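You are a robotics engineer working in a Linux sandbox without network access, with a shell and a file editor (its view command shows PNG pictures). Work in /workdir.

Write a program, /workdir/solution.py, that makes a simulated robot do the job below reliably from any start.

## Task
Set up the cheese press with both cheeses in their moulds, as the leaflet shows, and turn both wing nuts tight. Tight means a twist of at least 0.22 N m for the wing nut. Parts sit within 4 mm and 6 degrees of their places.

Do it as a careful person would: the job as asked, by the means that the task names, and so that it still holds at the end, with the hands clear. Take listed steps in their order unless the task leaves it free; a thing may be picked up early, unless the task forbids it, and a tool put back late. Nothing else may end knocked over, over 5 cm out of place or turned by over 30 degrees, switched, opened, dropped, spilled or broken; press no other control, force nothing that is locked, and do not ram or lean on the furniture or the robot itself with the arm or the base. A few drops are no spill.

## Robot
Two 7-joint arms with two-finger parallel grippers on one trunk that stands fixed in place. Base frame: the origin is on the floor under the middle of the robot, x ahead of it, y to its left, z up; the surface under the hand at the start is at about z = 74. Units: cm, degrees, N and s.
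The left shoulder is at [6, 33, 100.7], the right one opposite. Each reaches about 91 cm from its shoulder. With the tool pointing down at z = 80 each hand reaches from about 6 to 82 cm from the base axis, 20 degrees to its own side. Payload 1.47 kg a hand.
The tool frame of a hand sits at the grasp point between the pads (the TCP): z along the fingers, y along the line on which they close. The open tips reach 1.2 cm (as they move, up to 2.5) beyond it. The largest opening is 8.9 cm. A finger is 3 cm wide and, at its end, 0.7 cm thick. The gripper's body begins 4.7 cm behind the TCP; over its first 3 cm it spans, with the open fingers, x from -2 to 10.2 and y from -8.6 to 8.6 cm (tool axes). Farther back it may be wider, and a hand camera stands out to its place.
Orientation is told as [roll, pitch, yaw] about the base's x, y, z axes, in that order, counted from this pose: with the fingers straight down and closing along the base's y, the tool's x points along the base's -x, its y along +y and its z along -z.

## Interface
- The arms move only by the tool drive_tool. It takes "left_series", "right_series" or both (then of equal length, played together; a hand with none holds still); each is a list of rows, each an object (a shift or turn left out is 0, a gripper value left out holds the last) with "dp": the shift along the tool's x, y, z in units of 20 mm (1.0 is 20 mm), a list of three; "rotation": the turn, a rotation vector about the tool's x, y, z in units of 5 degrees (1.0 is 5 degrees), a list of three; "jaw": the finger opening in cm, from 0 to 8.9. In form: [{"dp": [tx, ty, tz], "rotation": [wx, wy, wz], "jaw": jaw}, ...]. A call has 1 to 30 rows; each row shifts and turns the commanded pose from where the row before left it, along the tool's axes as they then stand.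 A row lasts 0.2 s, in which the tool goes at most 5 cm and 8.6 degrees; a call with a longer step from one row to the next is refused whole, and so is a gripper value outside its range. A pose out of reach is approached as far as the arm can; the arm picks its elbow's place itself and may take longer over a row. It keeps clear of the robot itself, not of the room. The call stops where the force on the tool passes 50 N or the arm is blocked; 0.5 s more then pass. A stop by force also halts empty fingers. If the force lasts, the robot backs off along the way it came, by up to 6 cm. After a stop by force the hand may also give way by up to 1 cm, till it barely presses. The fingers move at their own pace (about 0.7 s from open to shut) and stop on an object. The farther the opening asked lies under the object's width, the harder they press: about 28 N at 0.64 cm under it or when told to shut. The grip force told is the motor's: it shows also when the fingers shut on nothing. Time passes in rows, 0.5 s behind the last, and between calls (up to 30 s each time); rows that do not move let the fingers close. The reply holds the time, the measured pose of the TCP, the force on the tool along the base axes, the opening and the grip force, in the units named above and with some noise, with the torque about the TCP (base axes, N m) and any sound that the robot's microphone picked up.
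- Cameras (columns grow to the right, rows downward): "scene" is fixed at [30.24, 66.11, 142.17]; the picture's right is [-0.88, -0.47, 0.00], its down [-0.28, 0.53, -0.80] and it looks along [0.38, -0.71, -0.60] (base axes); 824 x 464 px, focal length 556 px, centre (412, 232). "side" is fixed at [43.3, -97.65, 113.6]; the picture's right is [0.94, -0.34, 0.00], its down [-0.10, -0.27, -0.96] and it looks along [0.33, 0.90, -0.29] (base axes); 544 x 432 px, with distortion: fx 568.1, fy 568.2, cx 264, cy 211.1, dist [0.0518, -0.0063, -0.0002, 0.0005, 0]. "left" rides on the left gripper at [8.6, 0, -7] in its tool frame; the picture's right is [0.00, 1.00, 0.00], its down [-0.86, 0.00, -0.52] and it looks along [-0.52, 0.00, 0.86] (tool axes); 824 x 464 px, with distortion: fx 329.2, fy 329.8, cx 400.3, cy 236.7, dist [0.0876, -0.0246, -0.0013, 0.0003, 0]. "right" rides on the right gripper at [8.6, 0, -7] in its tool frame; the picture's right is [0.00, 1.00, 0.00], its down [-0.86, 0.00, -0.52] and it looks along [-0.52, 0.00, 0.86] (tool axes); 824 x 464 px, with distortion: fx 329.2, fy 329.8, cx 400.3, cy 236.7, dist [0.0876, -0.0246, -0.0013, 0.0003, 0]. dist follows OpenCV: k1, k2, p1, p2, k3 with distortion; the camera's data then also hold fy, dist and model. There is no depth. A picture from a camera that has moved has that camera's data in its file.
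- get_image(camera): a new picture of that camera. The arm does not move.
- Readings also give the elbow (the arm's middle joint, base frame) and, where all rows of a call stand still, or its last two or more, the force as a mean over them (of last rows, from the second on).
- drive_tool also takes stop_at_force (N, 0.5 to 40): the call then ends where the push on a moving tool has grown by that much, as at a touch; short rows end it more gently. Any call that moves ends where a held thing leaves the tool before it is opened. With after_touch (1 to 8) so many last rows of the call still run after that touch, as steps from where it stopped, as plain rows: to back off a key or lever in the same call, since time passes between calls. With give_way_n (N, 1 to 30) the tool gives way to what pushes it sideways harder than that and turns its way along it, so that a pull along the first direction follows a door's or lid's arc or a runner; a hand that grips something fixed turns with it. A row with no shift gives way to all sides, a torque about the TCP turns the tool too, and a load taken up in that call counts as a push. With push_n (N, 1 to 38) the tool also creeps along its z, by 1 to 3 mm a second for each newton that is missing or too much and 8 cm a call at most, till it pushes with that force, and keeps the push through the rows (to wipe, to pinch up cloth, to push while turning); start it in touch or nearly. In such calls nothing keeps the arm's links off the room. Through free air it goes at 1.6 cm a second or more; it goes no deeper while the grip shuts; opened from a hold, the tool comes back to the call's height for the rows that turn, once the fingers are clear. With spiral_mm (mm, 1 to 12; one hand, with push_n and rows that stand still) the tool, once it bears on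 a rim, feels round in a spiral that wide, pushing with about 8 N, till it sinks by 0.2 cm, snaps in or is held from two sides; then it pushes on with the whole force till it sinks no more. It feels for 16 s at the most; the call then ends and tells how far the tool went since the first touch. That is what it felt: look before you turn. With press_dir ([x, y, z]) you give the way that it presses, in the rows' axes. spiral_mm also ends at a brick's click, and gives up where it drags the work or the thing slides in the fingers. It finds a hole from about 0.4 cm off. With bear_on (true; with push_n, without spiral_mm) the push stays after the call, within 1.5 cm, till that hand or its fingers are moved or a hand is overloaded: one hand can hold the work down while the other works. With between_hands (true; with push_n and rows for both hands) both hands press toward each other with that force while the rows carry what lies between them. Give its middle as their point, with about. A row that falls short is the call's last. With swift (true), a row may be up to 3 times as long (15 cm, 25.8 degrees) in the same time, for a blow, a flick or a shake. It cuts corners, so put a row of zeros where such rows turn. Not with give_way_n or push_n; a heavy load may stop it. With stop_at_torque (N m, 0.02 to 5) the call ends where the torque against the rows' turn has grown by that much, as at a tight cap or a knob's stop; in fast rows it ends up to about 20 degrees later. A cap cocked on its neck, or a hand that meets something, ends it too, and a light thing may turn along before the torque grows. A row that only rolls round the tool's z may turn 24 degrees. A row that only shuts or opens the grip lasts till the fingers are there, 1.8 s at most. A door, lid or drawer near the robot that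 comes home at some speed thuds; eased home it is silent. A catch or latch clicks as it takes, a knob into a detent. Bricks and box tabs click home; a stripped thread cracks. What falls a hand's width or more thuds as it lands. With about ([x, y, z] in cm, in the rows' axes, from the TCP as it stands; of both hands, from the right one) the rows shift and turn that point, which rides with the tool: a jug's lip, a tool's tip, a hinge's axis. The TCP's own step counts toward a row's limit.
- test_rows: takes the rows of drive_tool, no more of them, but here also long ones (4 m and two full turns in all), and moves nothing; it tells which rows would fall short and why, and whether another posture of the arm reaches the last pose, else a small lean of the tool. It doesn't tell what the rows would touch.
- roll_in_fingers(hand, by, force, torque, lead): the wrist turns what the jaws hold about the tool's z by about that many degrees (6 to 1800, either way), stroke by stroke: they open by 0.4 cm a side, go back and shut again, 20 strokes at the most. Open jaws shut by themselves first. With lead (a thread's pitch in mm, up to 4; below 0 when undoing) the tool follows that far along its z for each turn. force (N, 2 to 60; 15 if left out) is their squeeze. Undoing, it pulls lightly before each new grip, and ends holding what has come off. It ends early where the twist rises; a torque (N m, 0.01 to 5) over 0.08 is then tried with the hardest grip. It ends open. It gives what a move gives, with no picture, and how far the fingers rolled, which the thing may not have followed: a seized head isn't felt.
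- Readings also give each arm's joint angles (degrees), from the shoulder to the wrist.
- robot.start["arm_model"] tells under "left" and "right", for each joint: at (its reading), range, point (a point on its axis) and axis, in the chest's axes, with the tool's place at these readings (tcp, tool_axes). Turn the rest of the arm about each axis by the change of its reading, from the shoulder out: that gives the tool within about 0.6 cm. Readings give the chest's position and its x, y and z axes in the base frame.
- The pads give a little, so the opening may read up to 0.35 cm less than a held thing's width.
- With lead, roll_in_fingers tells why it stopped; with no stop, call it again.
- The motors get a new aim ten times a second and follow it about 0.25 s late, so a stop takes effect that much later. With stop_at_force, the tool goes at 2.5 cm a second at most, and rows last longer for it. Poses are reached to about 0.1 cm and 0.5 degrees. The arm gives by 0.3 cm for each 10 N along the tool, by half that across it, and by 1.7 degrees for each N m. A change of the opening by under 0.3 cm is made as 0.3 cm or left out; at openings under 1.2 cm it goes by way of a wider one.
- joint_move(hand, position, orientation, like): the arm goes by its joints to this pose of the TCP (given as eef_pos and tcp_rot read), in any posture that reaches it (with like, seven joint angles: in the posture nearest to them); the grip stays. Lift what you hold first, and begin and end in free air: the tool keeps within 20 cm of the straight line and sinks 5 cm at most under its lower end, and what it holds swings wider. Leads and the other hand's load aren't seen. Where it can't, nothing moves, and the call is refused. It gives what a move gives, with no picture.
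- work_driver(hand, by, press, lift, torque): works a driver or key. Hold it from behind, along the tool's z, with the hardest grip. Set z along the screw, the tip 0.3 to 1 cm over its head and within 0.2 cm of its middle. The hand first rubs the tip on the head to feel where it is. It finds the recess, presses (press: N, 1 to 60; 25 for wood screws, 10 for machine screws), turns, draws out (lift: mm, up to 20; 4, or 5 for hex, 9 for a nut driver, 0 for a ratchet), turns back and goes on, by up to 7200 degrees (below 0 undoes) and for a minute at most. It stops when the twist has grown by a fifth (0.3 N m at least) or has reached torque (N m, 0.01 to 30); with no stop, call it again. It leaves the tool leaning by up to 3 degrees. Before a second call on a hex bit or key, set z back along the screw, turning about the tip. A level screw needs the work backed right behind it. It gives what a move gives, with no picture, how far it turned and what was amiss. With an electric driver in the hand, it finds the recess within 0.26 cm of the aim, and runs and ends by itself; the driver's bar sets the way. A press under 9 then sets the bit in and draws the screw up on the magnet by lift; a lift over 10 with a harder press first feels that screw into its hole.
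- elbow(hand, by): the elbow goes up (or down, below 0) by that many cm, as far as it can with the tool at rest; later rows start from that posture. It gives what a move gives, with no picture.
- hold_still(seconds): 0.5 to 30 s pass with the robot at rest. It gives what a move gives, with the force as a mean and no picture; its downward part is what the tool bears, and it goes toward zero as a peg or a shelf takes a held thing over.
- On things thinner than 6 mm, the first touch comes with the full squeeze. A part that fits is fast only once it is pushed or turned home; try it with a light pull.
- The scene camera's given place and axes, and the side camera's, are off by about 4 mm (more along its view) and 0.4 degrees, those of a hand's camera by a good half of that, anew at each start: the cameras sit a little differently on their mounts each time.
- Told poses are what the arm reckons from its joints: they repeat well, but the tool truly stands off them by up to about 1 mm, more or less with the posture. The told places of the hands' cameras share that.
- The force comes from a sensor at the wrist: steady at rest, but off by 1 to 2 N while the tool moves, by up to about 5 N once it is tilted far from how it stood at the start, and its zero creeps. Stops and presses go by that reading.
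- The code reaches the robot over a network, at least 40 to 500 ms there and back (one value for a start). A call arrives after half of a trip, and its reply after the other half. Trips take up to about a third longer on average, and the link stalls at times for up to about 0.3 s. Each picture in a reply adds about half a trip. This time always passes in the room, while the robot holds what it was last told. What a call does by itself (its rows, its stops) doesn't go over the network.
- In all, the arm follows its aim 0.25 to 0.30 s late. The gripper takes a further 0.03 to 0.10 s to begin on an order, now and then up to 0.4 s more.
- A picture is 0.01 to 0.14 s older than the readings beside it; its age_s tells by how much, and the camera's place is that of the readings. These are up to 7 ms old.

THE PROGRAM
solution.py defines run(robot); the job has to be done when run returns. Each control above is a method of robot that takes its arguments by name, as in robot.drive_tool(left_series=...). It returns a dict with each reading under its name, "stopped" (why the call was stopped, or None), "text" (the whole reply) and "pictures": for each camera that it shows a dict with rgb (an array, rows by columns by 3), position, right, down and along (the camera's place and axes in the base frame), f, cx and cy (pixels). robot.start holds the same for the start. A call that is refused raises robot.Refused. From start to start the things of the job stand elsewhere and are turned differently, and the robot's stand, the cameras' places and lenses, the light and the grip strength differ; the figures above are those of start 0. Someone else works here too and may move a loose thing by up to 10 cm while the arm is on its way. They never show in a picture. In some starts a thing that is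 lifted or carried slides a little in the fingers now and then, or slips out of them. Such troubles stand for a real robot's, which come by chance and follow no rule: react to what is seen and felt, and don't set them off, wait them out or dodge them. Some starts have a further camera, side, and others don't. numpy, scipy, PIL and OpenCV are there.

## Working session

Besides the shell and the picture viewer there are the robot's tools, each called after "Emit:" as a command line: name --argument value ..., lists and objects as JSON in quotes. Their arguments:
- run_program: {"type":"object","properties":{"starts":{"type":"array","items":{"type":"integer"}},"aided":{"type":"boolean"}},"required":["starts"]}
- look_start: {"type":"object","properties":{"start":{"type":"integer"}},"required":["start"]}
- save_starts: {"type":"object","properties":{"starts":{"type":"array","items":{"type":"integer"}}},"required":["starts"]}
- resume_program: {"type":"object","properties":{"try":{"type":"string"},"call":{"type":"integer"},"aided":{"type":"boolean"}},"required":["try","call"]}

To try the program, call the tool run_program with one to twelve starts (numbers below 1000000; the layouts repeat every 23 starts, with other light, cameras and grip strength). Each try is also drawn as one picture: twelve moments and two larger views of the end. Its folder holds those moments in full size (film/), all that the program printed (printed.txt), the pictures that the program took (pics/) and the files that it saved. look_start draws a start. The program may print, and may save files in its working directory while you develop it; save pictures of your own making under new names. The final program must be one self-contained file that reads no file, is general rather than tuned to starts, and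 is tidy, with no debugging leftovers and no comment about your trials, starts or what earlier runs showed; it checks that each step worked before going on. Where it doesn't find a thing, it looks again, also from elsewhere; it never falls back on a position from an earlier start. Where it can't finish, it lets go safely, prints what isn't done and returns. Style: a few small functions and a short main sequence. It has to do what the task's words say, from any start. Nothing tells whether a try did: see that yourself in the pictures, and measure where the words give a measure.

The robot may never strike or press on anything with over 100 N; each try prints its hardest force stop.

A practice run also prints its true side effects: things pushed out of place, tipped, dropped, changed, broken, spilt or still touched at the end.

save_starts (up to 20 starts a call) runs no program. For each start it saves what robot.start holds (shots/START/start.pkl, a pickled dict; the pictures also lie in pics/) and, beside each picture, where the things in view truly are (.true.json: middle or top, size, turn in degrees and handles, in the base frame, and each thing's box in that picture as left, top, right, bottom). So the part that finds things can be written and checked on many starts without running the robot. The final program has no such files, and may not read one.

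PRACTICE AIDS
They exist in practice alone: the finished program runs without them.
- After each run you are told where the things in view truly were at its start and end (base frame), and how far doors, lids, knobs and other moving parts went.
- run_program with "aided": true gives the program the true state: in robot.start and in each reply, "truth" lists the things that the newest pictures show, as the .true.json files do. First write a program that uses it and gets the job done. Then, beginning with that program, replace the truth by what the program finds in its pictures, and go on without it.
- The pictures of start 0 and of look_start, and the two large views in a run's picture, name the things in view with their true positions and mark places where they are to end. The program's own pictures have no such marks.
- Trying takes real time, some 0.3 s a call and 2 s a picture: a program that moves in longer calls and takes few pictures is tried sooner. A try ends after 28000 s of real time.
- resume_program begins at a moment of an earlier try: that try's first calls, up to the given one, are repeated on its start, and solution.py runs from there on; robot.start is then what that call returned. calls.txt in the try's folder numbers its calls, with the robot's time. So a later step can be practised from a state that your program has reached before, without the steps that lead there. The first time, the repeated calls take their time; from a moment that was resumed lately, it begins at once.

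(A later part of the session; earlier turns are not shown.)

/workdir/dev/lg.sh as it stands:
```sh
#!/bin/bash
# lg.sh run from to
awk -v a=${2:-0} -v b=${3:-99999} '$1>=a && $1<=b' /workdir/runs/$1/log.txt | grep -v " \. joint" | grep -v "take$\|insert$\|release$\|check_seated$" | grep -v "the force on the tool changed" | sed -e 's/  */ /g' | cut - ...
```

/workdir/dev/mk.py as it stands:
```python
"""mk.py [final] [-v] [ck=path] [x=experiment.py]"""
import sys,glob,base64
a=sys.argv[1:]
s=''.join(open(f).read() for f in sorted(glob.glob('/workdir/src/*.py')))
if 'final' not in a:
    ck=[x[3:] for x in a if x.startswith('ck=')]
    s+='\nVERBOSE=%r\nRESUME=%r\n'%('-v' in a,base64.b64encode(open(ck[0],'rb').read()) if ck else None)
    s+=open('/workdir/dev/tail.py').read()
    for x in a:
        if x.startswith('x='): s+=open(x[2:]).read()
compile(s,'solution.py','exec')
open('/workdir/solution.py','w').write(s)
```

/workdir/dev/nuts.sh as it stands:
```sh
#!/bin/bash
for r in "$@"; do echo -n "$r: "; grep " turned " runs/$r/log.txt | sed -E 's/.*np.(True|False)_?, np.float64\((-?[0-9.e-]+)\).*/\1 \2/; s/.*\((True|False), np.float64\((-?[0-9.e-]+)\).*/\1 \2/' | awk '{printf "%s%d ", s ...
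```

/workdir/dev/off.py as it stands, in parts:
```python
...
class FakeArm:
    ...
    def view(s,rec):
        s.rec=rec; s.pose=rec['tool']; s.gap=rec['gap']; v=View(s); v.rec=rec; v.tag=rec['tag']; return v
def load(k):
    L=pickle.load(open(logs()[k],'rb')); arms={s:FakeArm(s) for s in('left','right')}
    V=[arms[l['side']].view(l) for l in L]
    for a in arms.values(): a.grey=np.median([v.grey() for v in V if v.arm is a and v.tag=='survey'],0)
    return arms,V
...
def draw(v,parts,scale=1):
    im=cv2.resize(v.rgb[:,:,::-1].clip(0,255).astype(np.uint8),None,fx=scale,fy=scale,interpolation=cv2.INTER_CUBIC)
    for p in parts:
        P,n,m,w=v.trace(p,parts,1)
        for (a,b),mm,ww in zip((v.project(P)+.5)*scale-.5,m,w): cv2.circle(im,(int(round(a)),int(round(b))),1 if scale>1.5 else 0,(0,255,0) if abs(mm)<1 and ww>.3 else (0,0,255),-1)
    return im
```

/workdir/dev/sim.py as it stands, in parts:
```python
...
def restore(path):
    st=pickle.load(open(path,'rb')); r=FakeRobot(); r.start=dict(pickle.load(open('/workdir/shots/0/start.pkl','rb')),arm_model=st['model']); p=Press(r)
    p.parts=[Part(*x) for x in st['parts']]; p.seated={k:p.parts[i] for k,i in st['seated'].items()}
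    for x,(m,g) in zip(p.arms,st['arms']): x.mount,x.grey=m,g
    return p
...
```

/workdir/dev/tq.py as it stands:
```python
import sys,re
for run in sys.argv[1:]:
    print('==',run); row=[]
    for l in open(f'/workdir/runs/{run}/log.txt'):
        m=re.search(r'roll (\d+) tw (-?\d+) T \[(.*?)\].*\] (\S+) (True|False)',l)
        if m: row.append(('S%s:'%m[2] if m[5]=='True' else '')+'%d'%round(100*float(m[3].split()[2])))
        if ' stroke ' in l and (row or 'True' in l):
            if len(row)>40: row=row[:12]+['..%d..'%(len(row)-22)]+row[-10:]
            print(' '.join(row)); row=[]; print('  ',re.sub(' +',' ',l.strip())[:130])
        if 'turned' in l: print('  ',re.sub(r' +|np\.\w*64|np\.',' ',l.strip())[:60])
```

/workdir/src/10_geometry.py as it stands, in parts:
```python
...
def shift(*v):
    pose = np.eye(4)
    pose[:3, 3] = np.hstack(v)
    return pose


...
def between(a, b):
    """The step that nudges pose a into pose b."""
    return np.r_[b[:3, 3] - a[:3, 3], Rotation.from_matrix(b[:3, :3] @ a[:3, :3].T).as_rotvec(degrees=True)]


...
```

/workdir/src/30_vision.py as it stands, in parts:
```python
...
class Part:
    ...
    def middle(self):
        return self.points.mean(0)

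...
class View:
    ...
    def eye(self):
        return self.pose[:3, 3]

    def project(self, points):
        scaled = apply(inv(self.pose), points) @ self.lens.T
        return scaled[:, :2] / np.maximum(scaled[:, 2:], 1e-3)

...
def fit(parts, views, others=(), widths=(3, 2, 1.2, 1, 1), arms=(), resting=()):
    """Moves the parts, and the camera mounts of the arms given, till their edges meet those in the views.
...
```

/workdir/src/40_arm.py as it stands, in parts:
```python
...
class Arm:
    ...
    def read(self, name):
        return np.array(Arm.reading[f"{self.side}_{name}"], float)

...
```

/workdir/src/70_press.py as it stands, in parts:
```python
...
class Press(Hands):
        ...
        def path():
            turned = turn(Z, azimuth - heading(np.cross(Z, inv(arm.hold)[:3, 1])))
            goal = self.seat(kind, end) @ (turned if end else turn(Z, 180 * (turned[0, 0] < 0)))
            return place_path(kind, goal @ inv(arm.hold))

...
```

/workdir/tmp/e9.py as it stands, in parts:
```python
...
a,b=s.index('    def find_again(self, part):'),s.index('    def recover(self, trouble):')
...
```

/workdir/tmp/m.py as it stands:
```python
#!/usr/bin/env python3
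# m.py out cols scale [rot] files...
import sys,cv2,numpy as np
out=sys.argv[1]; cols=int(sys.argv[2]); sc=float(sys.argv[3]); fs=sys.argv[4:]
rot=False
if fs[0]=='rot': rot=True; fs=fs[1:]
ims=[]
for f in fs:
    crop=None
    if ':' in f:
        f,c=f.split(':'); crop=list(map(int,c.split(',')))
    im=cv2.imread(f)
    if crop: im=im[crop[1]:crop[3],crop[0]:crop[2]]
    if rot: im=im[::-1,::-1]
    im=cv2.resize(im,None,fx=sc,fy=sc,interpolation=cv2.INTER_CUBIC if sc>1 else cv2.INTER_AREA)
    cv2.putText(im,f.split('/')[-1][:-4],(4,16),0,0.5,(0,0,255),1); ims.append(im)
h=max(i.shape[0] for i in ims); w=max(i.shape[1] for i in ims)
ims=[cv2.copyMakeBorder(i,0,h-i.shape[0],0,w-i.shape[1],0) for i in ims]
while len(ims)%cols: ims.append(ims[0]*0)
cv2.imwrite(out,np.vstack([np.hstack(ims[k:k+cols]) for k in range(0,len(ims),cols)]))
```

```bash
cd /workdir; bash dev/lg.sh 026_start37 99 | cut -c1-130 | head -70
```

```text
 99 230 refit bed [64.65 0.29 74.9 ] y84.2 t0.0 s0.14 err [-2.45 3.69 0.05] yaw 7.2 tilt 0
 99 230 candidate bed [67.07 -3.37 74.9 ] y77.4 t0.0 s0.61 err [-0.03 0.03 0.05] yaw 0.4 tilt 0
 99 230 == mould -1
 99 230 plan ('left', array([60.46, 23.45, 74.9 ]), (25, 0, 195))
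 104 244 refit mould [60.38 23.53 74.9 ] y19.1 t0.0 s0.82 err [-0.02 -0.07 0. ] yaw 0.0 tilt 0
 106 249 recover
 124 278 refit bed [67.11 -3.41 74.9 ] y77.3 t0.0 s0.61 err [ 0.01 -0.01 0.05] yaw 0.3 tilt 0
 124 278 refit mould [60.43 23.55 74.9 ] y19.7 t0.0 s0.71 err [ 0.03 -0.05 0. ] yaw 0.0 tilt 0
 124 278 refit mould [69.48 16.53 74.9 ] y3.9 t0.0 s0.80 err [-0.02 0.03 0. ] yaw 0.0 tilt 0
 124 278 refit follower [ 58.3 -22.55 74.9 ] y2.6 t0.0 s0.86 err [-0. -0.05 0. ] yaw 0.0 tilt 0
 124 278 refit follower [ 69.49 -24.54 74.9 ] y-2.0 t0.0 s0.84 err [-0.01 -0.04 0. ] yaw 0.0 tilt 0
 124 278 refit bar [ 59.32 -42.68 74.9 ] y103.2 t0.0 s0.85 err [ 0.02 -0.08 0. ] yaw 0.2 tilt 0
 124 278 refit wing nut [51.51 1.67 75.8 ] y147.9 t90.0 s0.68 err [ 0.04 -0.01 -0. ] yaw -0.1 tilt 90
 124 278 refit wing nut [48.75 -4.01 75.81] y-179.1 t90.0 s0.80 err [-0.06 -0.01 0.01] yaw -0.1 tilt 90
 124 278 == mould -1
 124 278 plan ('left', array([60.43, 23.55, 74.9 ]), (25, 285, 195))
 130 296 refit mould [60.35 23.59 74.9 ] y19.4 t0.0 s0.78 err [-0.05 -0.01 0. ] yaw 0.0 tilt 0
 139 313 refit mould [65.75 -4.3 84.24] y-13.7 t0.0 s0.70 err [-0.05 0.1 0.04] yaw 0.0 tilt 0
 139 313 refit drain board [67.14 -3.28 77.6 ] y76.6 t0.0 s0.71 err [0.04 0.02 0. ] yaw -0.4 tilt 0
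 139 313 refit cheese [66.11 -7.94 78.6 ] y34.1 t0.0 s0.82 err [0.01 0.06 0. ] yaw 0.0 tilt 0
 143 326 feel left 0.54 mould [66.06 -7.98 78.64] y-13.7 t0.0 s0.70 err [-0.04 0.12 0.04] yaw 0.0 tilt 0
 146 330 refit mould [66.06 -7.98 78.6 ] y-13.5 t0.0 s0.88 err [-0.04 0.12 0. ] yaw 0.0 tilt 0
 146 330 refit drain board [67.09 -3.27 77.6 ] y76.9 t0.0 s0.79 err [-0.01 0.03 0. ] yaw -0.1 tilt 0
 146 330 == mould 1
 146 330 plan ('left', array([69.48, 16.53, 74.9 ]), (25, 330, 330))
 152 346 refit mould [69.43 16.52 74.9 ] y3.0 t0.0 s0.90 err [-0.07 0.02 0. ] yaw 0.0 tilt 0
 161 364 refit mould [65.7 -1.35 84.19] y80.9 t0.0 s0.66 err [ 0. -0.05 -0.01] yaw 0.0 tilt 0
 161 364 refit drain board [67.12 -3.39 77.6 ] y76.9 t0.0 s0.83 err [ 0.02 -0.09 0. ] yaw -0.1 tilt 0
 161 364 refit cheese [68.31 1.4 78.6 ] y-0.5 t0.0 s0.82 err [2.21 9.4 0. ] yaw 0.0 tilt 0
 161 364 TROUBLE in insert the cheese is no longer in its place
 161 364 recover
 161 364 set_down
 166 380 feel left 0.21 mould [56.47 11.46 74.92] y40.9 t0.3 s0.66 err [-0.12 -0.03 0.02] yaw 0.0 tilt 0
 168 383 search cheese
 175 395 refit cheese [68.18 1.34 78.6 ] y-3.2 t0.0 s0.48 err [2.08 9.34 0. ] yaw 0.0 tilt 0
 175 395 candidate cheese [66.89 -7.96 80.59] y-7.5 t90.0 s0.41 err [ 0.55 -1.74 0.19] yaw 0.0 tilt 0
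 192 425 candidate cheese [61.39 28.93 74.9 ] y2.5 t0.0 s0.96 err [-0.01 0.03 0. ] yaw 0.0 tilt 0
 192 425 == cheese 1
 192 425 plan ('left', array([61.39, 28.93, 74.9 ]), (25, 315, 270))
 198 442 refit cheese [61.3 28.98 74.9 ] y3.8 t0.0 s0.89 err [-0.1 0.08 0. ] yaw 0.0 tilt 0
 207 459 refit cheese [64.46 2.04 81.21] y36.4 t0.0 s0.84 err [-0.14 -0.06 0.01] yaw 0.0 tilt 1
 207 459 refit drain board [67.08 -3.36 77.6 ] y76.9 t0.0 s0.73 err [-0.02 -0.06 0. ] yaw -0.1 tilt 0
 210 467 feel left 0.50 cheese [68.12 1.32 78.6 ] y36.3 t0.1 s0.84 err [-0.18 -0.08 -0. ] yaw 0.0 tilt 0
 213 469 refit cheese [68.15 1.35 78.6 ] y34.6 t0.0 s0.89 err [-0.15 -0.05 0. ] yaw 0.0 tilt 0
 213 469 refit drain board [67.06 -3.36 77.6 ] y76.9 t0.0 s0.82 err [-0.04 -0.06 0. ] yaw -0.1 tilt 0
 213 469 == mould 1
 213 469 plan ('left', array([56.47, 11.46, 74.9 ]), (25, 270, 330))
 219 484 refit mould [56.49 11.53 74.9 ] y38.3 t0.0 s0.79 err [-0.11 0.03 0. ] yaw 0.0 tilt 0
 228 503 refit mould [65.65 -1.48 84.22] y136.3 t0.0 s0.68 err [ 0.05 -0.08 -0.08] yaw 0.0 tilt 0
 228 503 refit drain board [67.14 -3.36 77.6 ] y76.9 t0.0 s0.75 err [ 0.04 -0.06 0. ] yaw -0.1 tilt 0
 228 503 refit cheese [68.28 1.32 78.6 ] y34.9 t0.0 s0.83 err [-0.02 -0.08 0. ] yaw 0.0 tilt 0
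 232 516 feel left 0.52 mould [68.23 1.29 78.62] y136.3 t0.0 s0.68 err [ 0.03 -0.01 0.02] yaw 0.0 tilt 0
 235 519 refit mould [68.22 1.27 78.6 ] y134.7 t0.0 s0.79 err [ 0.02 -0.03 0. ] yaw 0.0 tilt 0
 235 519 refit drain board [67.11 -3.38 77.6 ] y76.8 t0.0 s0.75 err [ 0.01 -0.08 0. ] yaw -0.2 tilt 0
```

```bash
cd /workdir; python3 dev/mk.py
```

```text
(no output)
```

Emit:
run_program --starts '[100,101,102,103,104,105,106,107,108,109]' --aided true

```text
start 100: the program ran to its end; ended at 1067 s after 482 calls; force stops 0; side effects: none; picture: runs/027_start100/film.png
truly, at the start (base frame, cm): press bed middle [63.1, 4.0, 82.4], turned -91.0 degrees; drain board middle [45.6, 5.3, 76.8], turned -2.0 degrees; cheese mould middle [73.0, 25.2, 77.7], turned 2.0 degrees; small round cheese middle [57.8, 23.9, 76.7], turned 89.0 degrees; follower middle [68.4, -16.1, 77.3], turned -91.0 degrees; cheese mould middle [69.2, 40.3, 77.7], turned 98.0 degrees; small round cheese middle [60.0, 40.6, 76.7], turned -144.0 degrees; follower middle [60.9, -16.5, 77.3], turned -87.0 degrees; press bar middle [59.8, -33.6, 75.7], turned 150.0 degrees; wing nut middle [53.7, 40.4, 75.8], turned -117.0 degrees; wing nut middle [54.6, -13.4, 75.8], turned -3.0 degrees; cheese press parts board middle [59.6, 4.1, 74.4], turned -91.0 degrees; sponge middle [53.5, -60.5, 89.6]
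truly, at the end (base frame, cm): press bed middle [63.2, 4.0, 82.4], turned -91.0 degrees; drain board middle [63.2, 4.0, 79.5], turned 89.0 degrees; cheese mould middle [63.3, 8.9, 81.4], turned 70.0 degrees; small round cheese middle [63.2, -0.8, 80.4], turned 139.0 degrees; follower middle [63.1, -0.9, 84.6], turned -109.0 degrees; cheese mould middle [63.2, -0.8, 81.4], turned 3.0 degrees; small round cheese middle [63.4, 9.0, 80.4], turned -121.0 degrees; follower middle [63.3, 9.0, 84.6], turned -71.0 degrees; press bar middle [63.2, 4.0, 87.8], turned -91.0 degrees; wing nut middle [63.3, 15.6, 89.8], turned 137.0 degrees; wing nut middle [63.0, -7.6, 89.8], turned 93.0 degrees; sponge middle [53.5, -60.5, 89.6]; coffee bean beaker middle [39.0, -70.0, 92.0], turned 90.0 degrees
198 trouble check_seated the bar does not sit in its place
198 search bar
calls 482 sim 1066.4 real 1286

start 101: the program ran to its end; ended at 1106 s after 518 calls; force stops 0; side effects: none; picture: runs/027_start101/film.png
truly, at the start (base frame, cm): press bed middle [63.6, -8.9, 82.4], turned -89.0 degrees; drain board middle [46.4, -10.2, 76.8], turned 72.0 degrees; cheese mould middle [65.9, 9.5, 77.7], turned -172.0 degrees; small round cheese middle [58.3, 12.0, 76.7], turned -89.0 degrees; follower middle [69.3, -28.9, 77.3], turned -89.0 degrees; cheese mould middle [74.6, 22.1, 77.7], turned 178.0 degrees; small round cheese middle [57.6, 27.6, 76.7], turned 98.0 degrees; follower middle [59.8, -29.0, 77.3], turned -89.0 degrees; press bar middle [61.7, -43.1, 75.7], turned 173.0 degrees; wing nut middle [40.3, 14.9, 74.9], turned 179.0 degrees; wing nut middle [45.3, -24.2, 75.8], turned -112.0 degrees; cheese press parts board middle [60.1,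 -9.0, 74.4], turned -89.0 degrees
truly, at the end (base frame, cm): press bed middle [63.6, -8.9, 82.4], turned -89.0 degrees; drain board middle [63.5, -8.9, 79.5], turned 90.0 degrees; cheese mould middle [63.6, -13.6, 81.4], turned 169.0 degrees; small round cheese middle [63.6, -4.1, 80.4], turned -47.0 degrees; follower middle [63.6, -13.6, 84.6], turned -103.0 degrees; cheese mould middle [63.6, -4.1, 81.4], turned -123.0 degrees; small round cheese middle [63.7, -13.6, 80.4], turned 70.0 degrees; follower middle [63.6, -4.1, 84.6], turned -74.0 degrees; press bar middle [63.6, -8.9, 87.8], turned -89.0 degrees; wing nut middle [63.4, 2.7, 89.8], turned 125.0 degrees; wing nut middle [63.7, -20.5, 89.8], turned 90.0 degrees; sponge middle [53.5, -75.5, 89.6]
81 trouble take the fingers did not close on the cheese as they should
81 search cheese
calls 518 sim 1105.4 real 1281

start 102: the program ran to its end; ended at 1097 s after 532 calls; force stops 0; side effects: none; picture: runs/027_start102/film.png
truly, at the start (base frame, cm): press bed middle [63.1, -0.1, 82.4], turned -90.0 degrees; drain board middle [47.8, 27.3, 76.8], turned -79.0 degrees; cheese mould middle [68.5, 20.9, 77.7], turned -90.0 degrees; small round cheese middle [58.0, 20.8, 76.7], turned -90.0 degrees; follower middle [71.1, -18.6, 77.3], turned -62.0 degrees; cheese mould middle [74.0, 38.3, 77.7], turned -68.0 degrees; small round cheese middle [65.8, 35.1, 76.7], turned 178.0 degrees; follower middle [59.2, -20.1, 77.3], turned -90.0 degrees; press bar middle [64.3, -34.5, 75.7], turned -163.0 degrees; wing nut middle [41.3, -9.7, 74.9], turned 135.0 degrees; wing nut middle [42.8, -22.0, 75.8], turned -31.0 degrees; cheese press parts board middle [59.6, -0.1, 74.4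], turned -90.0 degrees
truly, at the end (base frame, cm): press bed middle [63.1, -0.1, 82.4], turned -90.0 degrees; drain board middle [63.1, -0.1, 79.5], turned -90.0 degrees; cheese mould middle [63.2, -4.9, 81.4], turned -138.0 degrees; small round cheese middle [63.2, -4.9, 80.4], turned -49.0 degrees; follower middle [63.3, -4.8, 84.6], turned -77.0 degrees; cheese mould middle [63.2, 4.6, 81.4], turned -4.0 degrees; small round cheese middle [63.2, 4.7, 80.4], turned 146.0 degrees; follower middle [63.2, 4.6, 84.6], turned -77.0 degrees; press bar middle [63.1, -0.1, 87.8], turned -90.0 degrees; wing nut middle [63.1, -11.7, 89.8], turned 89.0 degrees; wing nut middle [63.0, 11.5, 89.8], turned -51.0 degrees; sponge middle [53.5, -65.5, 89.6]; coffee bean beaker middle [39.0, -75.0, 92.0], turned 90.0 degrees
218 heard: thud
218 trouble set_down the wing nut slipped out of the fingers
218 search wing nut
251 trouble feel the wing nut slipped in the fingers
258 search wing nut
calls 532 sim 1096.8 real 1258

start 103: the program ran to its end; ended at 1093 s after 513 calls; force stops 0; side effects: none; picture: runs/027_start103/film.png
truly, at the start (base frame, cm): press bed middle [61.1, -3.6, 82.4], turned -84.0 degrees; drain board middle [44.3, -6.5, 76.8], turned 120.0 degrees; cheese mould middle [72.7, 16.0, 77.7], turned 136.0 degrees; small round cheese middle [59.0, 16.5, 76.7], turned -90.0 degrees; follower middle [69.5, -24.5, 77.3], turned -90.0 degrees; cheese mould middle [75.5, 26.5, 77.7], turned -49.0 degrees; small round cheese middle [61.0, 32.3, 76.7], turned -54.0 degrees; follower middle [61.6, -25.4, 77.3], turned -160.0 degrees; press bar middle [67.1, -37.6, 75.7], turned 165.0 degrees; wing nut middle [45.6, 9.2, 75.8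], turned -119.0 degrees; wing nut middle [46.3, -22.8, 75.8], turned -104.0 degrees; cheese press parts board middle [60.5, -4.5, 74.4], turned -90.0 degrees
truly, at the end (base frame, cm): press bed middle [61.1, -3.6, 82.4], turned -84.0 degrees; drain board middle [61.1, -3.6, 79.5], turned 96.0 degrees; cheese mould middle [61.7, -8.3, 81.4], turned 84.0 degrees; small round cheese middle [60.6, 1.2, 80.4], turned -39.0 degrees; follower middle [61.8, -8.2, 84.6], turned -113.0 degrees; cheese mould middle [60.6, 1.2, 81.4], turned 19.0 degrees; small round cheese middle [61.8, -8.3, 80.4], turned -19.0 degrees; follower middle [60.7, 1.3, 84.6], turned -138.0 degrees; press bar middle [61.1, -3.5, 87.8], turned -84.0 degrees; wing nut middle [59.8, 8.0, 89.8], turned -45.0 degrees; wing nut middle [62.3, -15.1, 89.8], turned 98.0 degrees; sponge middle [53.5, -70.5, 89.6]; coffee bean beaker middle [39.0, -80.0, 92.0], turned 90.0 degrees
189 heard: thud
189 trouble insert the bar slipped out of the fingers
189 search bar
255 heard: thud
255 trouble insert the wing nut slipped out of the fingers
255 search wing nut
305 heard: thud
305 trouble set_down the wing nut slipped out of the fingers
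305 search wing nut
calls 513 sim 1092.9 real 1280

start 104: the program ran to its end; ended at 1265 s after 560 calls; force stops 0; side effects: none; picture: runs/027_start104/film.png
truly, at the start (base frame, cm): press bed middle [64.0, -4.5, 82.4], turned -90.0 degrees; drain board middle [47.1, 5.7, 76.8], turned -174.0 degrees; cheese mould middle [68.4, 14.1, 77.7], turned 1.0 degrees; small round cheese middle [59.0, 16.5, 76.7], turned -90.0 degrees; follower middle [71.3, -25.5, 77.3], turned -70.0 degrees; cheese mould middle [67.5, 34.0, 77.7], turned 137.0 degrees; small round cheese middle [78.3, 26.6, 76.5], turned 168.0 degrees; follower middle [57.6, -22.8, 77.3], turned 71.0 degrees; press bar middle [60.5, -34.5, 75.7], turned 0.0 degrees; wing nut middle [42.5, 19.8, 74.9], turned 12.0 degrees; wing nut middle [40.7, -21.7, 74.9], turned -14.0 degrees; cheese press parts board middle [60.5, -4.5, 74.4], turned -90.0 degrees
truly, at the end (base frame, cm): press bed middle [64.0, -4.5, 82.4], turned -90.0 degrees; drain board middle [64.1, -4.5, 79.5], turned -90.0 degrees; cheese mould middle [64.1, 0.4, 81.4], turned 121.0 degrees; small round cheese middle [64.1, -9.2, 80.4], turned -46.0 degrees; follower middle [64.2, -9.2, 84.6], turned -72.0 degrees; cheese mould middle [64.1, -9.3, 81.4], turned 78.0 degrees; small round cheese middle [64.1, 0.4, 80.4], turned 175.0 degrees; follower middle [64.2, 0.4, 84.6], turned 65.0 degrees; press bar middle [64.1, -4.5, 87.8], turned 90.0 degrees; wing nut middle [64.0, 7.1, 89.8], turned 141.0 degrees; wing nut middle [64.0, -16.1, 89.8], turned 121.0 degrees; sponge middle [53.5, -70.5, 89.6]; coffee bean beaker middle [39.0, -80.0, 92.0], turned 90.0 degrees
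96 trouble insert the cheese does not go into its place
99 heard: thud
99 trouble set_down the cheese slipped out of the fingers
99 search cheese
183 trouble take the follower slipped out of the fingers
183 search follower
calls 560 sim 1264.7 real 1477

start 105: the program ran to its end; ended at 1029 s after 491 calls; force stops 0; side effects: none; picture: runs/027_start105/film.png
truly, at the start (base frame, cm): press bed middle [69.0, 0.5, 82.4], turned -90.0 degrees; drain board middle [51.3, 6.5, 76.8], turned 89.0 degrees; cheese mould middle [74.5, 21.5, 77.7], turned -90.0 degrees; small round cheese middle [64.0, 21.5, 76.7], turned -90.0 degrees; follower middle [74.5, -19.5, 77.3], turned -90.0 degrees; cheese mould middle [72.7, 35.1, 77.7], turned -48.0 degrees; small round cheese middle [81.2, 37.1, 76.7], turned -2.0 degrees; follower middle [66.0, -18.1, 77.3], turned 175.0 degrees; press bar middle [74.1, -29.3, 75.7], turned -10.0 degrees; wing nut middle [46.3, 18.8, 74.9], turned -124.0 degrees; wing nut middle [53.4, -23.8, 75.8], turned 82.0 degrees; cheese press parts board middle [65.5, 0.5, 74.4], turned -90.0 degrees
truly, at the end (base frame, cm): press bed middle [69.0, 0.5, 82.4], turned -90.0 degrees; drain board middle [69.0, 0.6, 79.5], turned 90.0 degrees; cheese mould middle [69.0, 5.3, 81.4], turned -20.0 degrees; small round cheese middle [69.1, -4.1, 80.4], turned -109.0 degrees; follower middle [69.1, -4.1, 84.6], turned -104.0 degrees; cheese mould middle [69.1, -4.1, 81.4], turned -124.0 degrees; small round cheese middle [69.1, 5.4, 80.4], turned -2.0 degrees; follower middle [69.1, 5.3, 84.6], turned -180.0 degrees; press bar middle [69.1, 0.5, 87.8], turned 90.0 degrees; wing nut middle [69.0, 12.1, 89.8],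 turned 140.0 degrees; wing nut middle [69.0, -11.1, 89.8], turned 91.0 degrees
calls 491 sim 1028.5 real 1265

start 106: the program ran to its end; ended at 1115 s after 539 calls; force stops 0; side effects: none; picture: runs/027_start106/film.png
truly, at the start (base frame, cm): press bed middle [67.1, -3.4, 82.4], turned -103.0 degrees; drain board middle [43.8, -13.2, 76.8], turned 166.0 degrees; cheese mould middle [69.5, 16.5, 77.7], turned -90.0 degrees; small round cheese middle [59.0, 16.5, 76.7], turned -90.0 degrees; follower middle [69.5, -24.5, 77.3], turned -90.0 degrees; cheese mould middle [77.0, 30.2, 77.7], turned -142.0 degrees; small round cheese middle [61.4, 28.6, 76.7], turned -177.0 degrees; follower middle [58.3, -22.5, 77.3], turned 94.0 degrees; press bar middle [59.3, -42.6, 75.7], turned 103.0 degrees; wing nut middle [51.9, 2.8, 75.8], turned 148.0 degrees; wing nut middle [48.5, -2.8, 75.8], turned -179.0 degrees; cheese press parts board middle [60.5, -4.5, 74.4], turned -90.0 degrees
truly, at the end (base frame, cm): press bed middle [67.1, -3.4, 82.4], turned -103.0 degrees; drain board middle [67.2, -3.3, 79.5], turned 77.0 degrees; cheese mould middle [66.1, -7.9, 81.4], turned -150.0 degrees; small round cheese middle [68.4, 1.3, 80.4], turned -69.0 degrees; follower middle [66.1, -7.8, 84.6], turned 168.0 degrees; cheese mould middle [68.3, 1.3, 81.4], turned -93.0 degrees; small round cheese middle [66.2, -7.9, 80.4], turned -124.0 degrees; follower middle [68.3, 1.3, 84.6], turned 91.0 degrees; press bar middle [67.2, -3.4, 87.8], turned -103.0 degrees; wing nut middle [69.7, 7.9, 89.8], turned 165.0 degrees; wing nut middle [64.5, -14.7, 89.8], turned -111.0 degrees; sponge middle [53.5, -70.5, 89.6]; coffee bean beaker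 middle [39.0, -80.0, 92.0], turned 90.0 degrees
55 trouble take the cheese is not where it was
55 search cheese
72 heard: thud
72 trouble insert the cheese slipped out of the fingers
72 search cheese
203 trouble feel the follower slipped out of the fingers
203 search follower
251 trouble check_seated the bar does not sit in its place
251 search bar
calls 539 sim 1115.1 real 1291

start 107: the program ran to its end; ended at 1110 s after 544 calls; force stops 0; side effects: none; picture: runs/027_start107/film.png
truly, at the start (base frame, cm): press bed middle [69.0, -9.5, 82.4], turned -90.0 degrees; drain board middle [53.5, -13.2, 76.8], turned 97.0 degrees; cheese mould middle [74.5, 11.5, 77.7], turned -90.0 degrees; small round cheese middle [64.0, 11.5, 76.7], turned -90.0 degrees; follower middle [73.8, -28.3, 77.3], turned -49.0 degrees; cheese mould middle [81.8, 20.5, 77.7], turned 94.0 degrees; small round cheese middle [65.5, 19.2, 76.7], turned 80.0 degrees; follower middle [65.0, -29.5, 77.3], turned -90.0 degrees; press bar middle [69.1, -38.3, 75.7], turned 0.0 degrees; wing nut middle [47.9, 10.4, 75.0], turned 82.0 degrees; wing nut middle [44.8, -20.7, 74.9], turned -9.0 degrees; cheese press parts board middle [65.5, -9.5, 74.4], turned -90.0 degrees
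truly, at the end (base frame, cm): press bed middle [69.0, -9.5, 82.4], turned -90.0 degrees; drain board middle [69.1, -9.4, 79.5], turned 90.0 degrees; cheese mould middle [69.1, -14.1, 81.4], turned -151.0 degrees; small round cheese middle [69.2, -4.6, 80.4], turned -90.0 degrees; follower middle [69.1, -14.1, 84.6], turned -78.0 degrees; cheese mould middle [69.1, -4.6, 81.4], turned 112.0 degrees; small round cheese middle [69.2, -14.1, 80.4], turned 127.0 degrees; follower middle [69.1, -4.5, 84.6], turned -60.0 degrees; press bar middle [69.1, -9.5, 87.8], turned 90.0 degrees; wing nut middle [69.0, 2.1, 89.8], turned -68.0 degrees; wing nut middle [69.0, -21.1, 89.8], turned -88.0 degrees; sponge middle [58.5, -75.5, 89.6]
calls 544 sim 1109.5 real 1280

start 108: the program ran to its end; ended at 1346 s after 631 calls; force stops 0; side effects: none; picture: runs/027_start108/film.png
truly, at the start (base frame, cm): press bed middle [69.0, -4.5, 82.4], turned -90.0 degrees; drain board middle [52.9, 1.4, 76.8], turned -64.0 degrees; cheese mould middle [72.5, 17.1, 77.7], turned 85.0 degrees; small round cheese middle [64.0, 16.5, 76.7], turned -90.0 degrees; follower middle [76.1, -24.7, 77.3], turned 3.0 degrees; cheese mould middle [64.4, 30.2, 77.7], turned 26.0 degrees; small round cheese middle [76.7, 33.6, 76.7], turned -80.0 degrees; follower middle [63.4, -23.5, 77.3], turned 43.0 degrees; press bar middle [71.6, -37.8, 75.7], turned 12.0 degrees; wing nut middle [50.9, 19.5, 75.8], turned 114.0 degrees; wing nut middle [45.3, -22.5, 74.9], turned 159.0 degrees
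truly, at the end (base frame, cm): press bed middle [69.0, -4.5, 82.4], turned -90.0 degrees; drain board middle [68.9, -4.4, 79.5], turned -90.0 degrees; cheese mould middle [69.0, 0.5, 81.4], turned 144.0 degrees; small round cheese middle [69.0, -9.2, 80.4], turned -46.0 degrees; follower middle [69.0, -9.4, 84.6], turned -27.0 degrees; cheese mould middle [69.0, -9.3, 81.4], turned -24.0 degrees; small round cheese middle [68.9, 0.4, 80.4], turned -82.0 degrees; follower middle [69.0, 0.5, 84.6], turned 58.0 degrees; press bar middle [69.0, -4.6, 87.8], turned 90.0 degrees; wing nut middle [69.0, 7.1, 89.8], turned 124.0 degrees; wing nut middle [69.0, -16.1, 89.8], turned 101.0 degrees; sponge middle [58.5, -70.5, 89.6]
144 trouble insert the mould does not go into its place
151 search bed
208 trouble take the follower is not where it was
208 search follower
220 trouble take the follower lies otherwise than it seemed
299 heard: thud
299 trouble set_down the wing nut slipped out of the fingers
299 search wing nut
350 heard: thud
350 trouble set_down the wing nut slipped out of the fingers
350 search wing nut
calls 631 sim 1345.5 real 1581

start 109: the program ran to its end; ended at 1101 s after 511 calls; force stops 0; side effects: none; picture: runs/027_start109/film.png
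truly, at the start (base frame, cm): press bed middle [66.2, 0.8, 82.4], turned 104.0 degrees; drain board middle [46.1, -0.7, 76.8], turned 92.0 degrees; cheese mould middle [69.1, 21.5, 77.7], turned -91.0 degrees; small round cheese middle [58.6, 21.7, 76.7], turned -91.0 degrees; follower middle [68.5, -19.5, 77.3], turned -91.0 degrees; cheese mould middle [78.3, 30.9, 77.5], turned -89.0 degrees; small round cheese middle [61.4, 35.9, 76.7], turned 127.0 degrees; follower middle [59.0, -19.3, 77.3], turned -91.0 degrees; press bar middle [66.5, -33.4, 75.7], turned -148.0 degrees; wing nut middle [41.2, 22.8, 74.9], turned 130.0 degrees; wing nut middle [41.4, -12.8, 74.9], turned -13.0 degrees; cheese press parts board middle [59.8, 0.7, 74.4], turned -91.0 degrees
truly, at the end (base frame, cm): press bed middle [66.2, 0.7, 82.4], turned 104.0 degrees; drain board middle [66.2, 0.7, 79.5], turned 104.0 degrees; cheese mould middle [67.4, -4.0, 81.4], turned -125.0 degrees; small round cheese middle [67.4, -4.0, 80.4], turned -124.0 degrees; follower middle [67.4, -4.0, 84.6], turned -95.0 degrees; cheese mould middle [65.0, 5.3, 81.4], turned -18.0 degrees; small round cheese middle [65.1, 5.3, 80.4], turned 176.0 degrees; follower middle [65.1, 5.3, 84.6], turned -95.0 degrees; press bar middle [66.1, 0.7, 87.8], turned -77.0 degrees; wing nut middle [63.5, 12.0, 89.8], turned 74.0 degrees; wing nut middle [68.9, -10.5, 89.8], turned -161.0 degrees; coffee bean beaker middle [39.0, -75.0, 92.0], turned 90.0 degrees
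55 trouble take the cheese is not where it was
55 search cheese
88 trouble take the cheese lies otherwise than it seemed
257 trouble feel the wing nut slipped in the fingers
258 trouble set_down the wing nut slipped in the fingers
266 search wing nut
calls 511 sim 1101.2 real 1257
```

```bash
cd /workdir; R=$(cd runs; ls -d 027_*); bash dev/nuts.sh $R; for r in $R; do python3 dev/tq.py $r | grep -B1 "True \[" | grep -v "stroke\|^--" | awk '{printf "%s ", $NF}'; echo -n "| "; done; echo; bash dev/lg.sh 027_start100 190 212 | cut -c1-130; echo; bash dev/lg.sh 027_start106 244 262 | cut -c1-130; echo;  bash dev/lg.sh 027_start104 74 100 | cut -c1-150; echo; bash dev/lg.sh 027_start108 120 146 | cut -c1-150
```

```text
027_start100: F2023 T2049 T118 T4 l89.81 r89.84 89.8 89.8
027_start101: F2037 T2055 T119 T3 l89.80 r89.84 89.8 89.8
027_start102: F2027 T2055 T120 T4 l89.80 r89.83 89.8 89.8
027_start103: F2038 T2053 T113 T3 l89.80 r89.84 89.8 89.8
027_start104: F2051 T2057 T111 T5 l89.80 r89.83 89.8 89.8
027_start105: F2024 T2053 T118 T6 l89.81 r89.83 89.8 89.8
027_start106: F2030 T2065 T83 T4 l89.82 r89.83 89.8 89.8
027_start107: F2033 T2056 T130 T4 l89.80 r89.83 89.8 89.8
027_start108: F2058 T2042 T122 T4 l89.79 r89.84 89.8 89.8
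027_start109: F2040 T2144 T2 T4 l89.84 r89.80 89.8 89.8
S41:64 48 64 | S48:68 60 S46:64 | S41:69 S-57:61 S37:52 | S52:60 S-47:61 S49:52 | S-107:55 S-44:52 S71:65 | S42:60 52 S38:57 | S19:54 S-19:54 67 | S50:51 S-70:62 S49:53 | S58:71 S-61:62 S55:56 | 76 S63:91 S-32:59 | 
 191 431 refit bar [59.37 4.1 92.05] y-90.7 t0.0 s0.76 err [-0.13 0.1 -0.05] yaw 0.3 tilt 0
 191 431 refit bed [62.93 4.03 74.9 ] y89.3 t0.0 s0.51 err [-0.17 0.03 0.05] yaw 0.3 tilt 0
 194 440 feel left 1.33 bar [62.95 4. 87.83] y-90.7 t0.0 s0.76 err [-0.15 0.1 0.03] yaw 0.3 tilt 0
 195 440 . drive r {'push_n': 8, 'spiral_mm': 4} [63.1, 4.84, 90.21] gap 3.2 27.6 F [-8.0, -6.2, 9.0] T [0.06, 0.28, -0.25] time: 
 198 462 refit bar [63.07 4.74 87. ] y-90.5 t0.0 s0.72 err [-0.13 0.64 0. ] yaw 0.5 tilt 0
 198 462 refit bed [62.99 4.11 74.9 ] y89.0 t0.0 s0.48 err [-0.11 0.11 0.05] yaw -0.0 tilt 0
 198 462 TROUBLE in check_seated the bar does not sit in its place
 198 462 recover
 198 462 search bar
 206 475 refit bar [63.08 4.1 87.06] y-90.7 t0.4 s0.88 err [-0.13 0.01 0.06] yaw 0.3 tilt 0
 206 475 candidate bar [76.23 2.97 74.9 ] y89.0 t0.0 s0.17 err [ 13.03 -1.13 -12.1 ] yaw -0.0 tilt 0
 206 475 == bar 0
 206 475 plan ('left', array([63.08, 4.1 , 87.06]), (30, 0, 180))
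 211 488 refit bar [63.04 4.11 87. ] y-90.7 t0.0 s0.81 err [-0.16 0.01 0. ] yaw 0.3 tilt 0

 244 513 refit bar [63.55 -2.58 91.99] y-102.7 t0.0 s0.74 err [ 0.05 0.12 -0.01] yaw 0.3 tilt 0
 244 513 refit bed [67.1 -3.28 74.9 ] y77.3 t0.0 s0.45 err [-0. 0.12 0.05] yaw 0.3 tilt 0
 248 525 feel left 0.49 bar [67.16 -3.3 86.98] y-102.7 t0.0 s0.74 err [ 0.06 0.1 -0.02] yaw 0.3 tilt 0
 251 528 refit bar [67.3 -2.66 87. ] y-102.8 t0.0 s0.72 err [0.2 0.74 0. ] yaw 0.2 tilt 0
 251 528 refit bed [67.16 -3.28 74.9 ] y77.2 t0.0 s0.46 err [0.06 0.12 0.05] yaw 0.2 tilt 0
 251 528 TROUBLE in check_seated the bar does not sit in its place
 251 528 recover
 251 528 search bar
 258 539 refit bar [67.11 -3.34 87. ] y-102.7 t0.0 s0.92 err [0.01 0.06 0. ] yaw 0.3 tilt 0
 258 539 candidate bar [80.24 2.48 74.9 ] y91.0 t0.0 s0.52 err [ 13.14 5.88 -12.1 ] yaw 14.0 tilt 0
 258 539 == bar 0
 258 539 plan ('right', array([67.11, -3.34, 87. ]), (30, 180, 0))

 74 194 refit cheese [78.62 26.61 74.9 ] y-0.4 t0.0 s0.69 err [0.32 0.01 0.2 ] yaw 0.0 tilt 24
 83 211 refit cheese [60.24 -0.04 81.21] y1.5 t0.0 s0.54 err [ 0.24 -0.24 0.21] yaw 0.0 tilt 24
 83 211 refit drain board [64.02 -4.45 77.6 ] y90.3 t0.0 s0.78 err [ 0.02 -0.05 0. ] yaw 0.3 tilt 0
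 86 217 feel left 1.41 cheese [64.08 0.25 79.5 ] y1.5 t0.1 s0.54 err [ 0.28 -0.25 0.2 ] yaw 0.0 tilt 24
 87 217 . drive l {'push_n': 8, 'spiral_mm': 4} [63.16, 0.6, 83.35] gap 4.75 21.7 F [-0.3, 0.7, 8.2] T [-0.04, -0.12, 0.01] time: 234.8
 90 238 refit cheese [60.28 0.38 81.18] y0.9 t0.0 s0.57 err [ 0.28 -0.22 0.18] yaw 0.0 tilt 24
 90 238 refit drain board [64.03 -4.48 77.6 ] y90.2 t0.0 s0.79 err [ 0.03 -0.08 0. ] yaw 0.2 tilt 0
 93 244 feel left 1.40 cheese [63.99 0.31 79.5 ] y0.9 t0.1 s0.57 err [ 0.28 -0.29 0.2 ] yaw 0.0 tilt 23
 94 244 . drive l {'push_n': 8, 'spiral_mm': 4} [63.13, 0.58, 83.33] gap 4.75 20.6 F [-2.4, -0.8, 8.6] T [-0.09, -0.01, -0.02] time: 261.4
 96 265 TROUBLE in insert the cheese does not go into its place
 96 265 recover
 96 265 set_down
 99 272 heard: thud
 99 272 . drive l {} [48.5, 0.4, 89.73] gap 0.0 15.8 F [-0.2, 0.4, 0.3] T [-0.05, 0.0, 0.01] stopped in row 5 (left hand): the held thing left the too
 99 274 TROUBLE in set_down the cheese slipped out of the fingers
 99 274 recover
 99 274 search cheese

 120 280 refit mould [72.41 17.06 75.5 ] y-0.2 t0.5 s0.83 err [-0.11 -0.04 0.6 ] yaw 0.0 tilt 0
 129 296 refit mould [65.13 0.14 84.16] y16.1 t0.0 s0.70 err [-0.17 -0.06 0.56] yaw 0.0 tilt 0
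 129 296 refit drain board [68.82 -4.63 77.6 ] y89.9 t0.0 s0.68 err [-0.08 -0.13 0. ] yaw -0.1 tilt 0
 129 296 refit cheese [68.93 0.1 78.6 ] y1.6 t0.0 s0.82 err [-0.07 -0.1 0. ] yaw 0.0 tilt 0
 133 308 feel left 1.09 mould [68.91 0.13 79.19] y16.0 t0.1 s0.70 err [-0.09 -0.07 0.59] yaw 0.0 tilt 0
 134 308 . drive l {'push_n': 8, 'spiral_mm': 4} [68.19, 0.28, 83.79] gap 5.72 27.5 F [-0.8, 0.0, 0.9] T [-0.02, -0.01, 0.01] stopped in row 3 (left h
 137 318 refit mould [65.16 0.1 84.23] y17.3 t0.0 s0.73 err [-0.14 -0.1 0.53] yaw 0.0 tilt 1
 137 318 refit drain board [68.83 -4.63 77.6 ] y90.1 t0.0 s0.63 err [-0.07 -0.13 0. ] yaw 0.1 tilt 0
 137 318 refit cheese [68.72 0.21 78.6 ] y1.6 t0.0 s0.82 err [-0.18 -0.09 0. ] yaw 0.0 tilt 0
 141 330 feel left 1.10 mould [68.85 0.22 79.2 ] y17.7 t0.0 s0.73 err [-0.15 -0.08 0.6 ] yaw 0.0 tilt 1
 142 330 . drive l {'push_n': 8, 'spiral_mm': 4} [68.62, 0.23, 83.68] gap 5.72 28.4 F [-4.1, 4.3, 7.8] T [0.0, -0.06, 0.11] time: 347.1
 144 351 TROUBLE in insert the mould does not go into its place
 144 351 recover
 144 351 set_down
```

```bash
cd /workdir; for r in 024_start35 027_start104 019_start12; do echo $r; grep "cheese \[7[89]\|cheese.*tilt 2" runs/$r/log.txt | sed 's/  */ /g' | cut -c1-120 | head -4; done; grep "candidate mould" runs/027_start108/log.txt | sed 's/  */ /g' | head -2; python3 tmp/m.py tmp/a.png 2 0.6 runs/027_start100/v0198.jpg runs/027_start108/v0120.jpg runs/027_start104/v0074.jpg runs/027_start104/v0083.jpg
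```

```text
024_start35
 27 55 candidate cheese [78.22 26.67 74.9 ] y4.7 t0.0 s0.64 err [-0.08 0.07 0.2 ] yaw 0.0 tilt 24
 90 205 refit cheese [78.55 26.7 74.9 ] y4.9 t0.0 s0.69 err [0.25 0.1 0.2 ] yaw 0.0 tilt 24
 99 220 refit cheese [60.59 0.14 80.62] y14.4 t1.3 s0.85 err [ 0.28 -0.03 -0.18] yaw 0.0 tilt 23
 102 226 feel left 1.03 cheese [64.03 0.25 79.13] y14.6 t0.3 s0.85 err [ 0.33 0.04 -0.17] yaw 0.0 tilt 23
027_start104
 27 60 candidate cheese [78.05 26.61 74.9 ] y1.1 t0.0 s0.65 err [-0.25 0.01 0.2 ] yaw 0.0 tilt 24
 74 194 refit cheese [78.62 26.61 74.9 ] y-0.4 t0.0 s0.69 err [0.32 0.01 0.2 ] yaw 0.0 tilt 24
 83 211 refit cheese [60.24 -0.04 81.21] y1.5 t0.0 s0.54 err [ 0.24 -0.24 0.21] yaw 0.0 tilt 24
 86 217 feel left 1.41 cheese [64.08 0.25 79.5 ] y1.5 t0.1 s0.54 err [ 0.28 -0.25 0.2 ] yaw 0.0 tilt 24
019_start12
 27 60 candidate cheese [77.65 26.61 75.02] y-0.0 t20.2 s0.94 err [-0.03 -0.01 0.2 ] yaw 0.0 tilt 24
 75 192 refit cheese [77.65 26.6 75.02] y1.7 t20.2 s0.88 err [-0.03 -0.01 0.2 ] yaw 0.0 tilt 24
 81 202 refit cheese [77.87 26.56 75.02] y1.9 t20.2 s0.89 err [ 0.19 -0.05 0.2 ] yaw 0.0 tilt 24
 27 57 candidate mould [72.36 17.13 75.5 ] y-1.8 t0.5 s0.86 err [-0.17 0.03 0.6 ] yaw 0.0 tilt 0
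 27 57 candidate mould [64.3 30.19 74.9 ] y5.7 t0.0 s0.56 err [-0.1 -0.01 0. ] yaw 0.0 tilt 0
```

View /workdir/tmp/a.png

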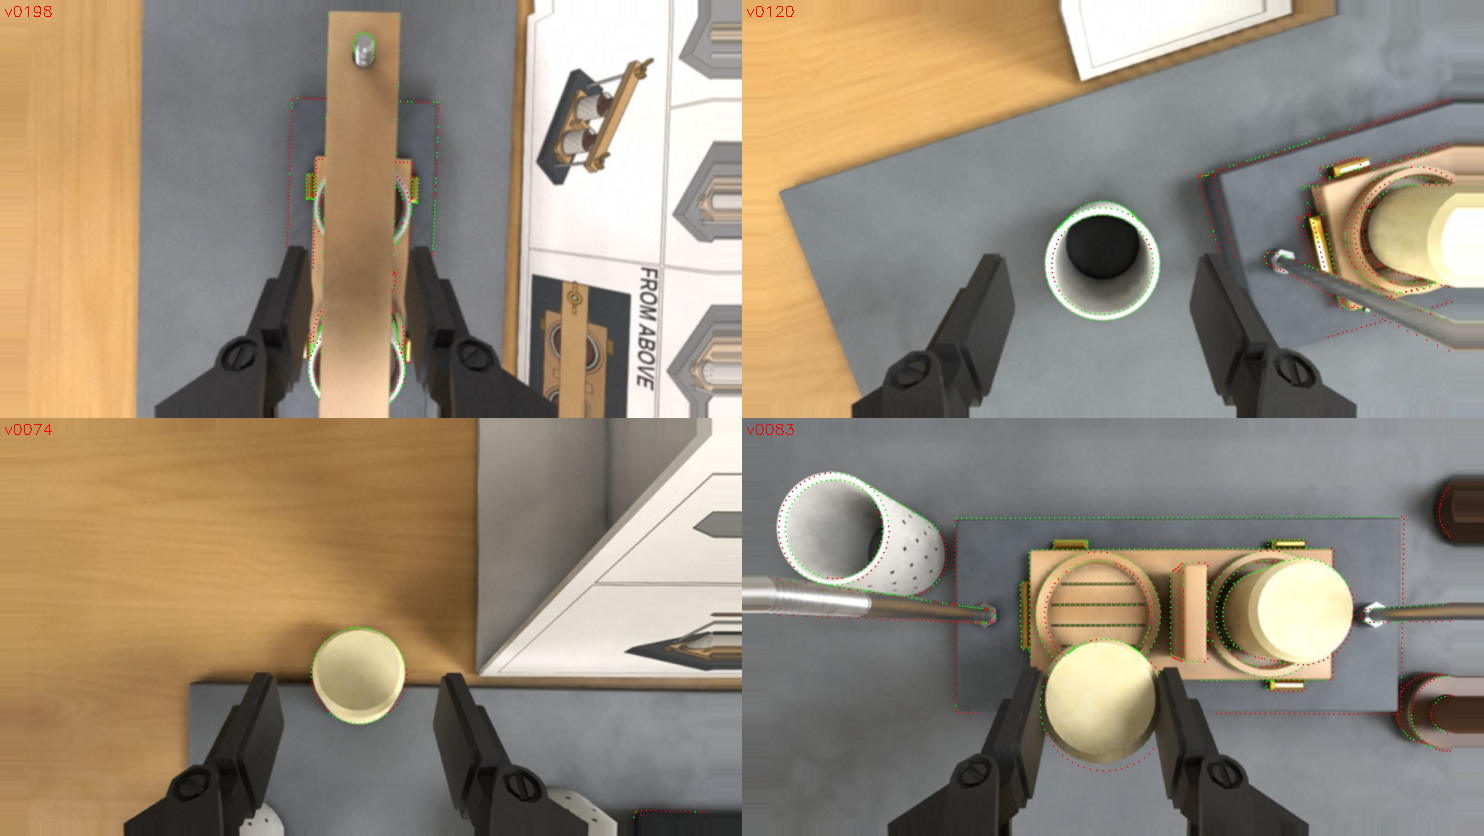

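```bash
cd /workdir; cat >> dev/sim.py <<'EOF'
def view_at(run,n):
    d=f'/workdir/runs/{run}/'; recs=pickle.load(open(d+'views.pkl','rb')); cks=sorted(glob.glob(d+'ck*.pkl')); st=pickle.load(open(cks[0],'rb'))
    files=sorted((f for f in glob.glob(d+'pics/*.png') if not os.path.basename(f).startswith('000_')),key=lambda f:int(os.path.basename(f).split('_')[0]))[-len(recs):]
    r,f=[(r,f) for r,f in zip(recs,files) if r['n']==n][0]; a=FakeArm(r['side']); a.mount,a.grey=st['arms'][r['side']=='right']
    v=a.view(dict(r,pic=dict(json.load(open(f[:-3]+'json')),rgb=cv2.imread(f)[:,:,::-1].copy()),tag='')); v.n=n
    return v,restore([c for c in cks if int(c[-8:-4])<n][-1])
EOF
cat > tmp/d1.py <<'EOF'
exec(open('/workdir/dev/sim.py').read())
out=[]
for run,n,at in (('027_start108',120,[72.5,17.1]),):
    v,p=view_at(run,n); print(between(np.eye(4),v.arm.mount))
    for z in (74.9,75.2,75.5):
        m=Part('mould',shift(*at,z)); fit([m],[v],[],resting=[m]); print(z,m.at,m.support)
        c=v.project(m.middle[None])[0].astype(int); out.append(draw(v,[m],3)[3*c[1]-260:3*c[1]+260,3*c[0]-260:3*c[0]+260])
cv2.imwrite('/workdir/tmp/a.png',np.hstack(out))
EOF
python3 tmp/d1.py
```

```text
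[ 0.07  0.32 -0.46  0.36 -0.02  0.03]
74.9 [72.35 17.04 74.9 ] 0.6332026
75.2 [72.36 17.06 75.24] 0.8544465
75.5 [72.38 17.05 75.45] 0.8446963
```

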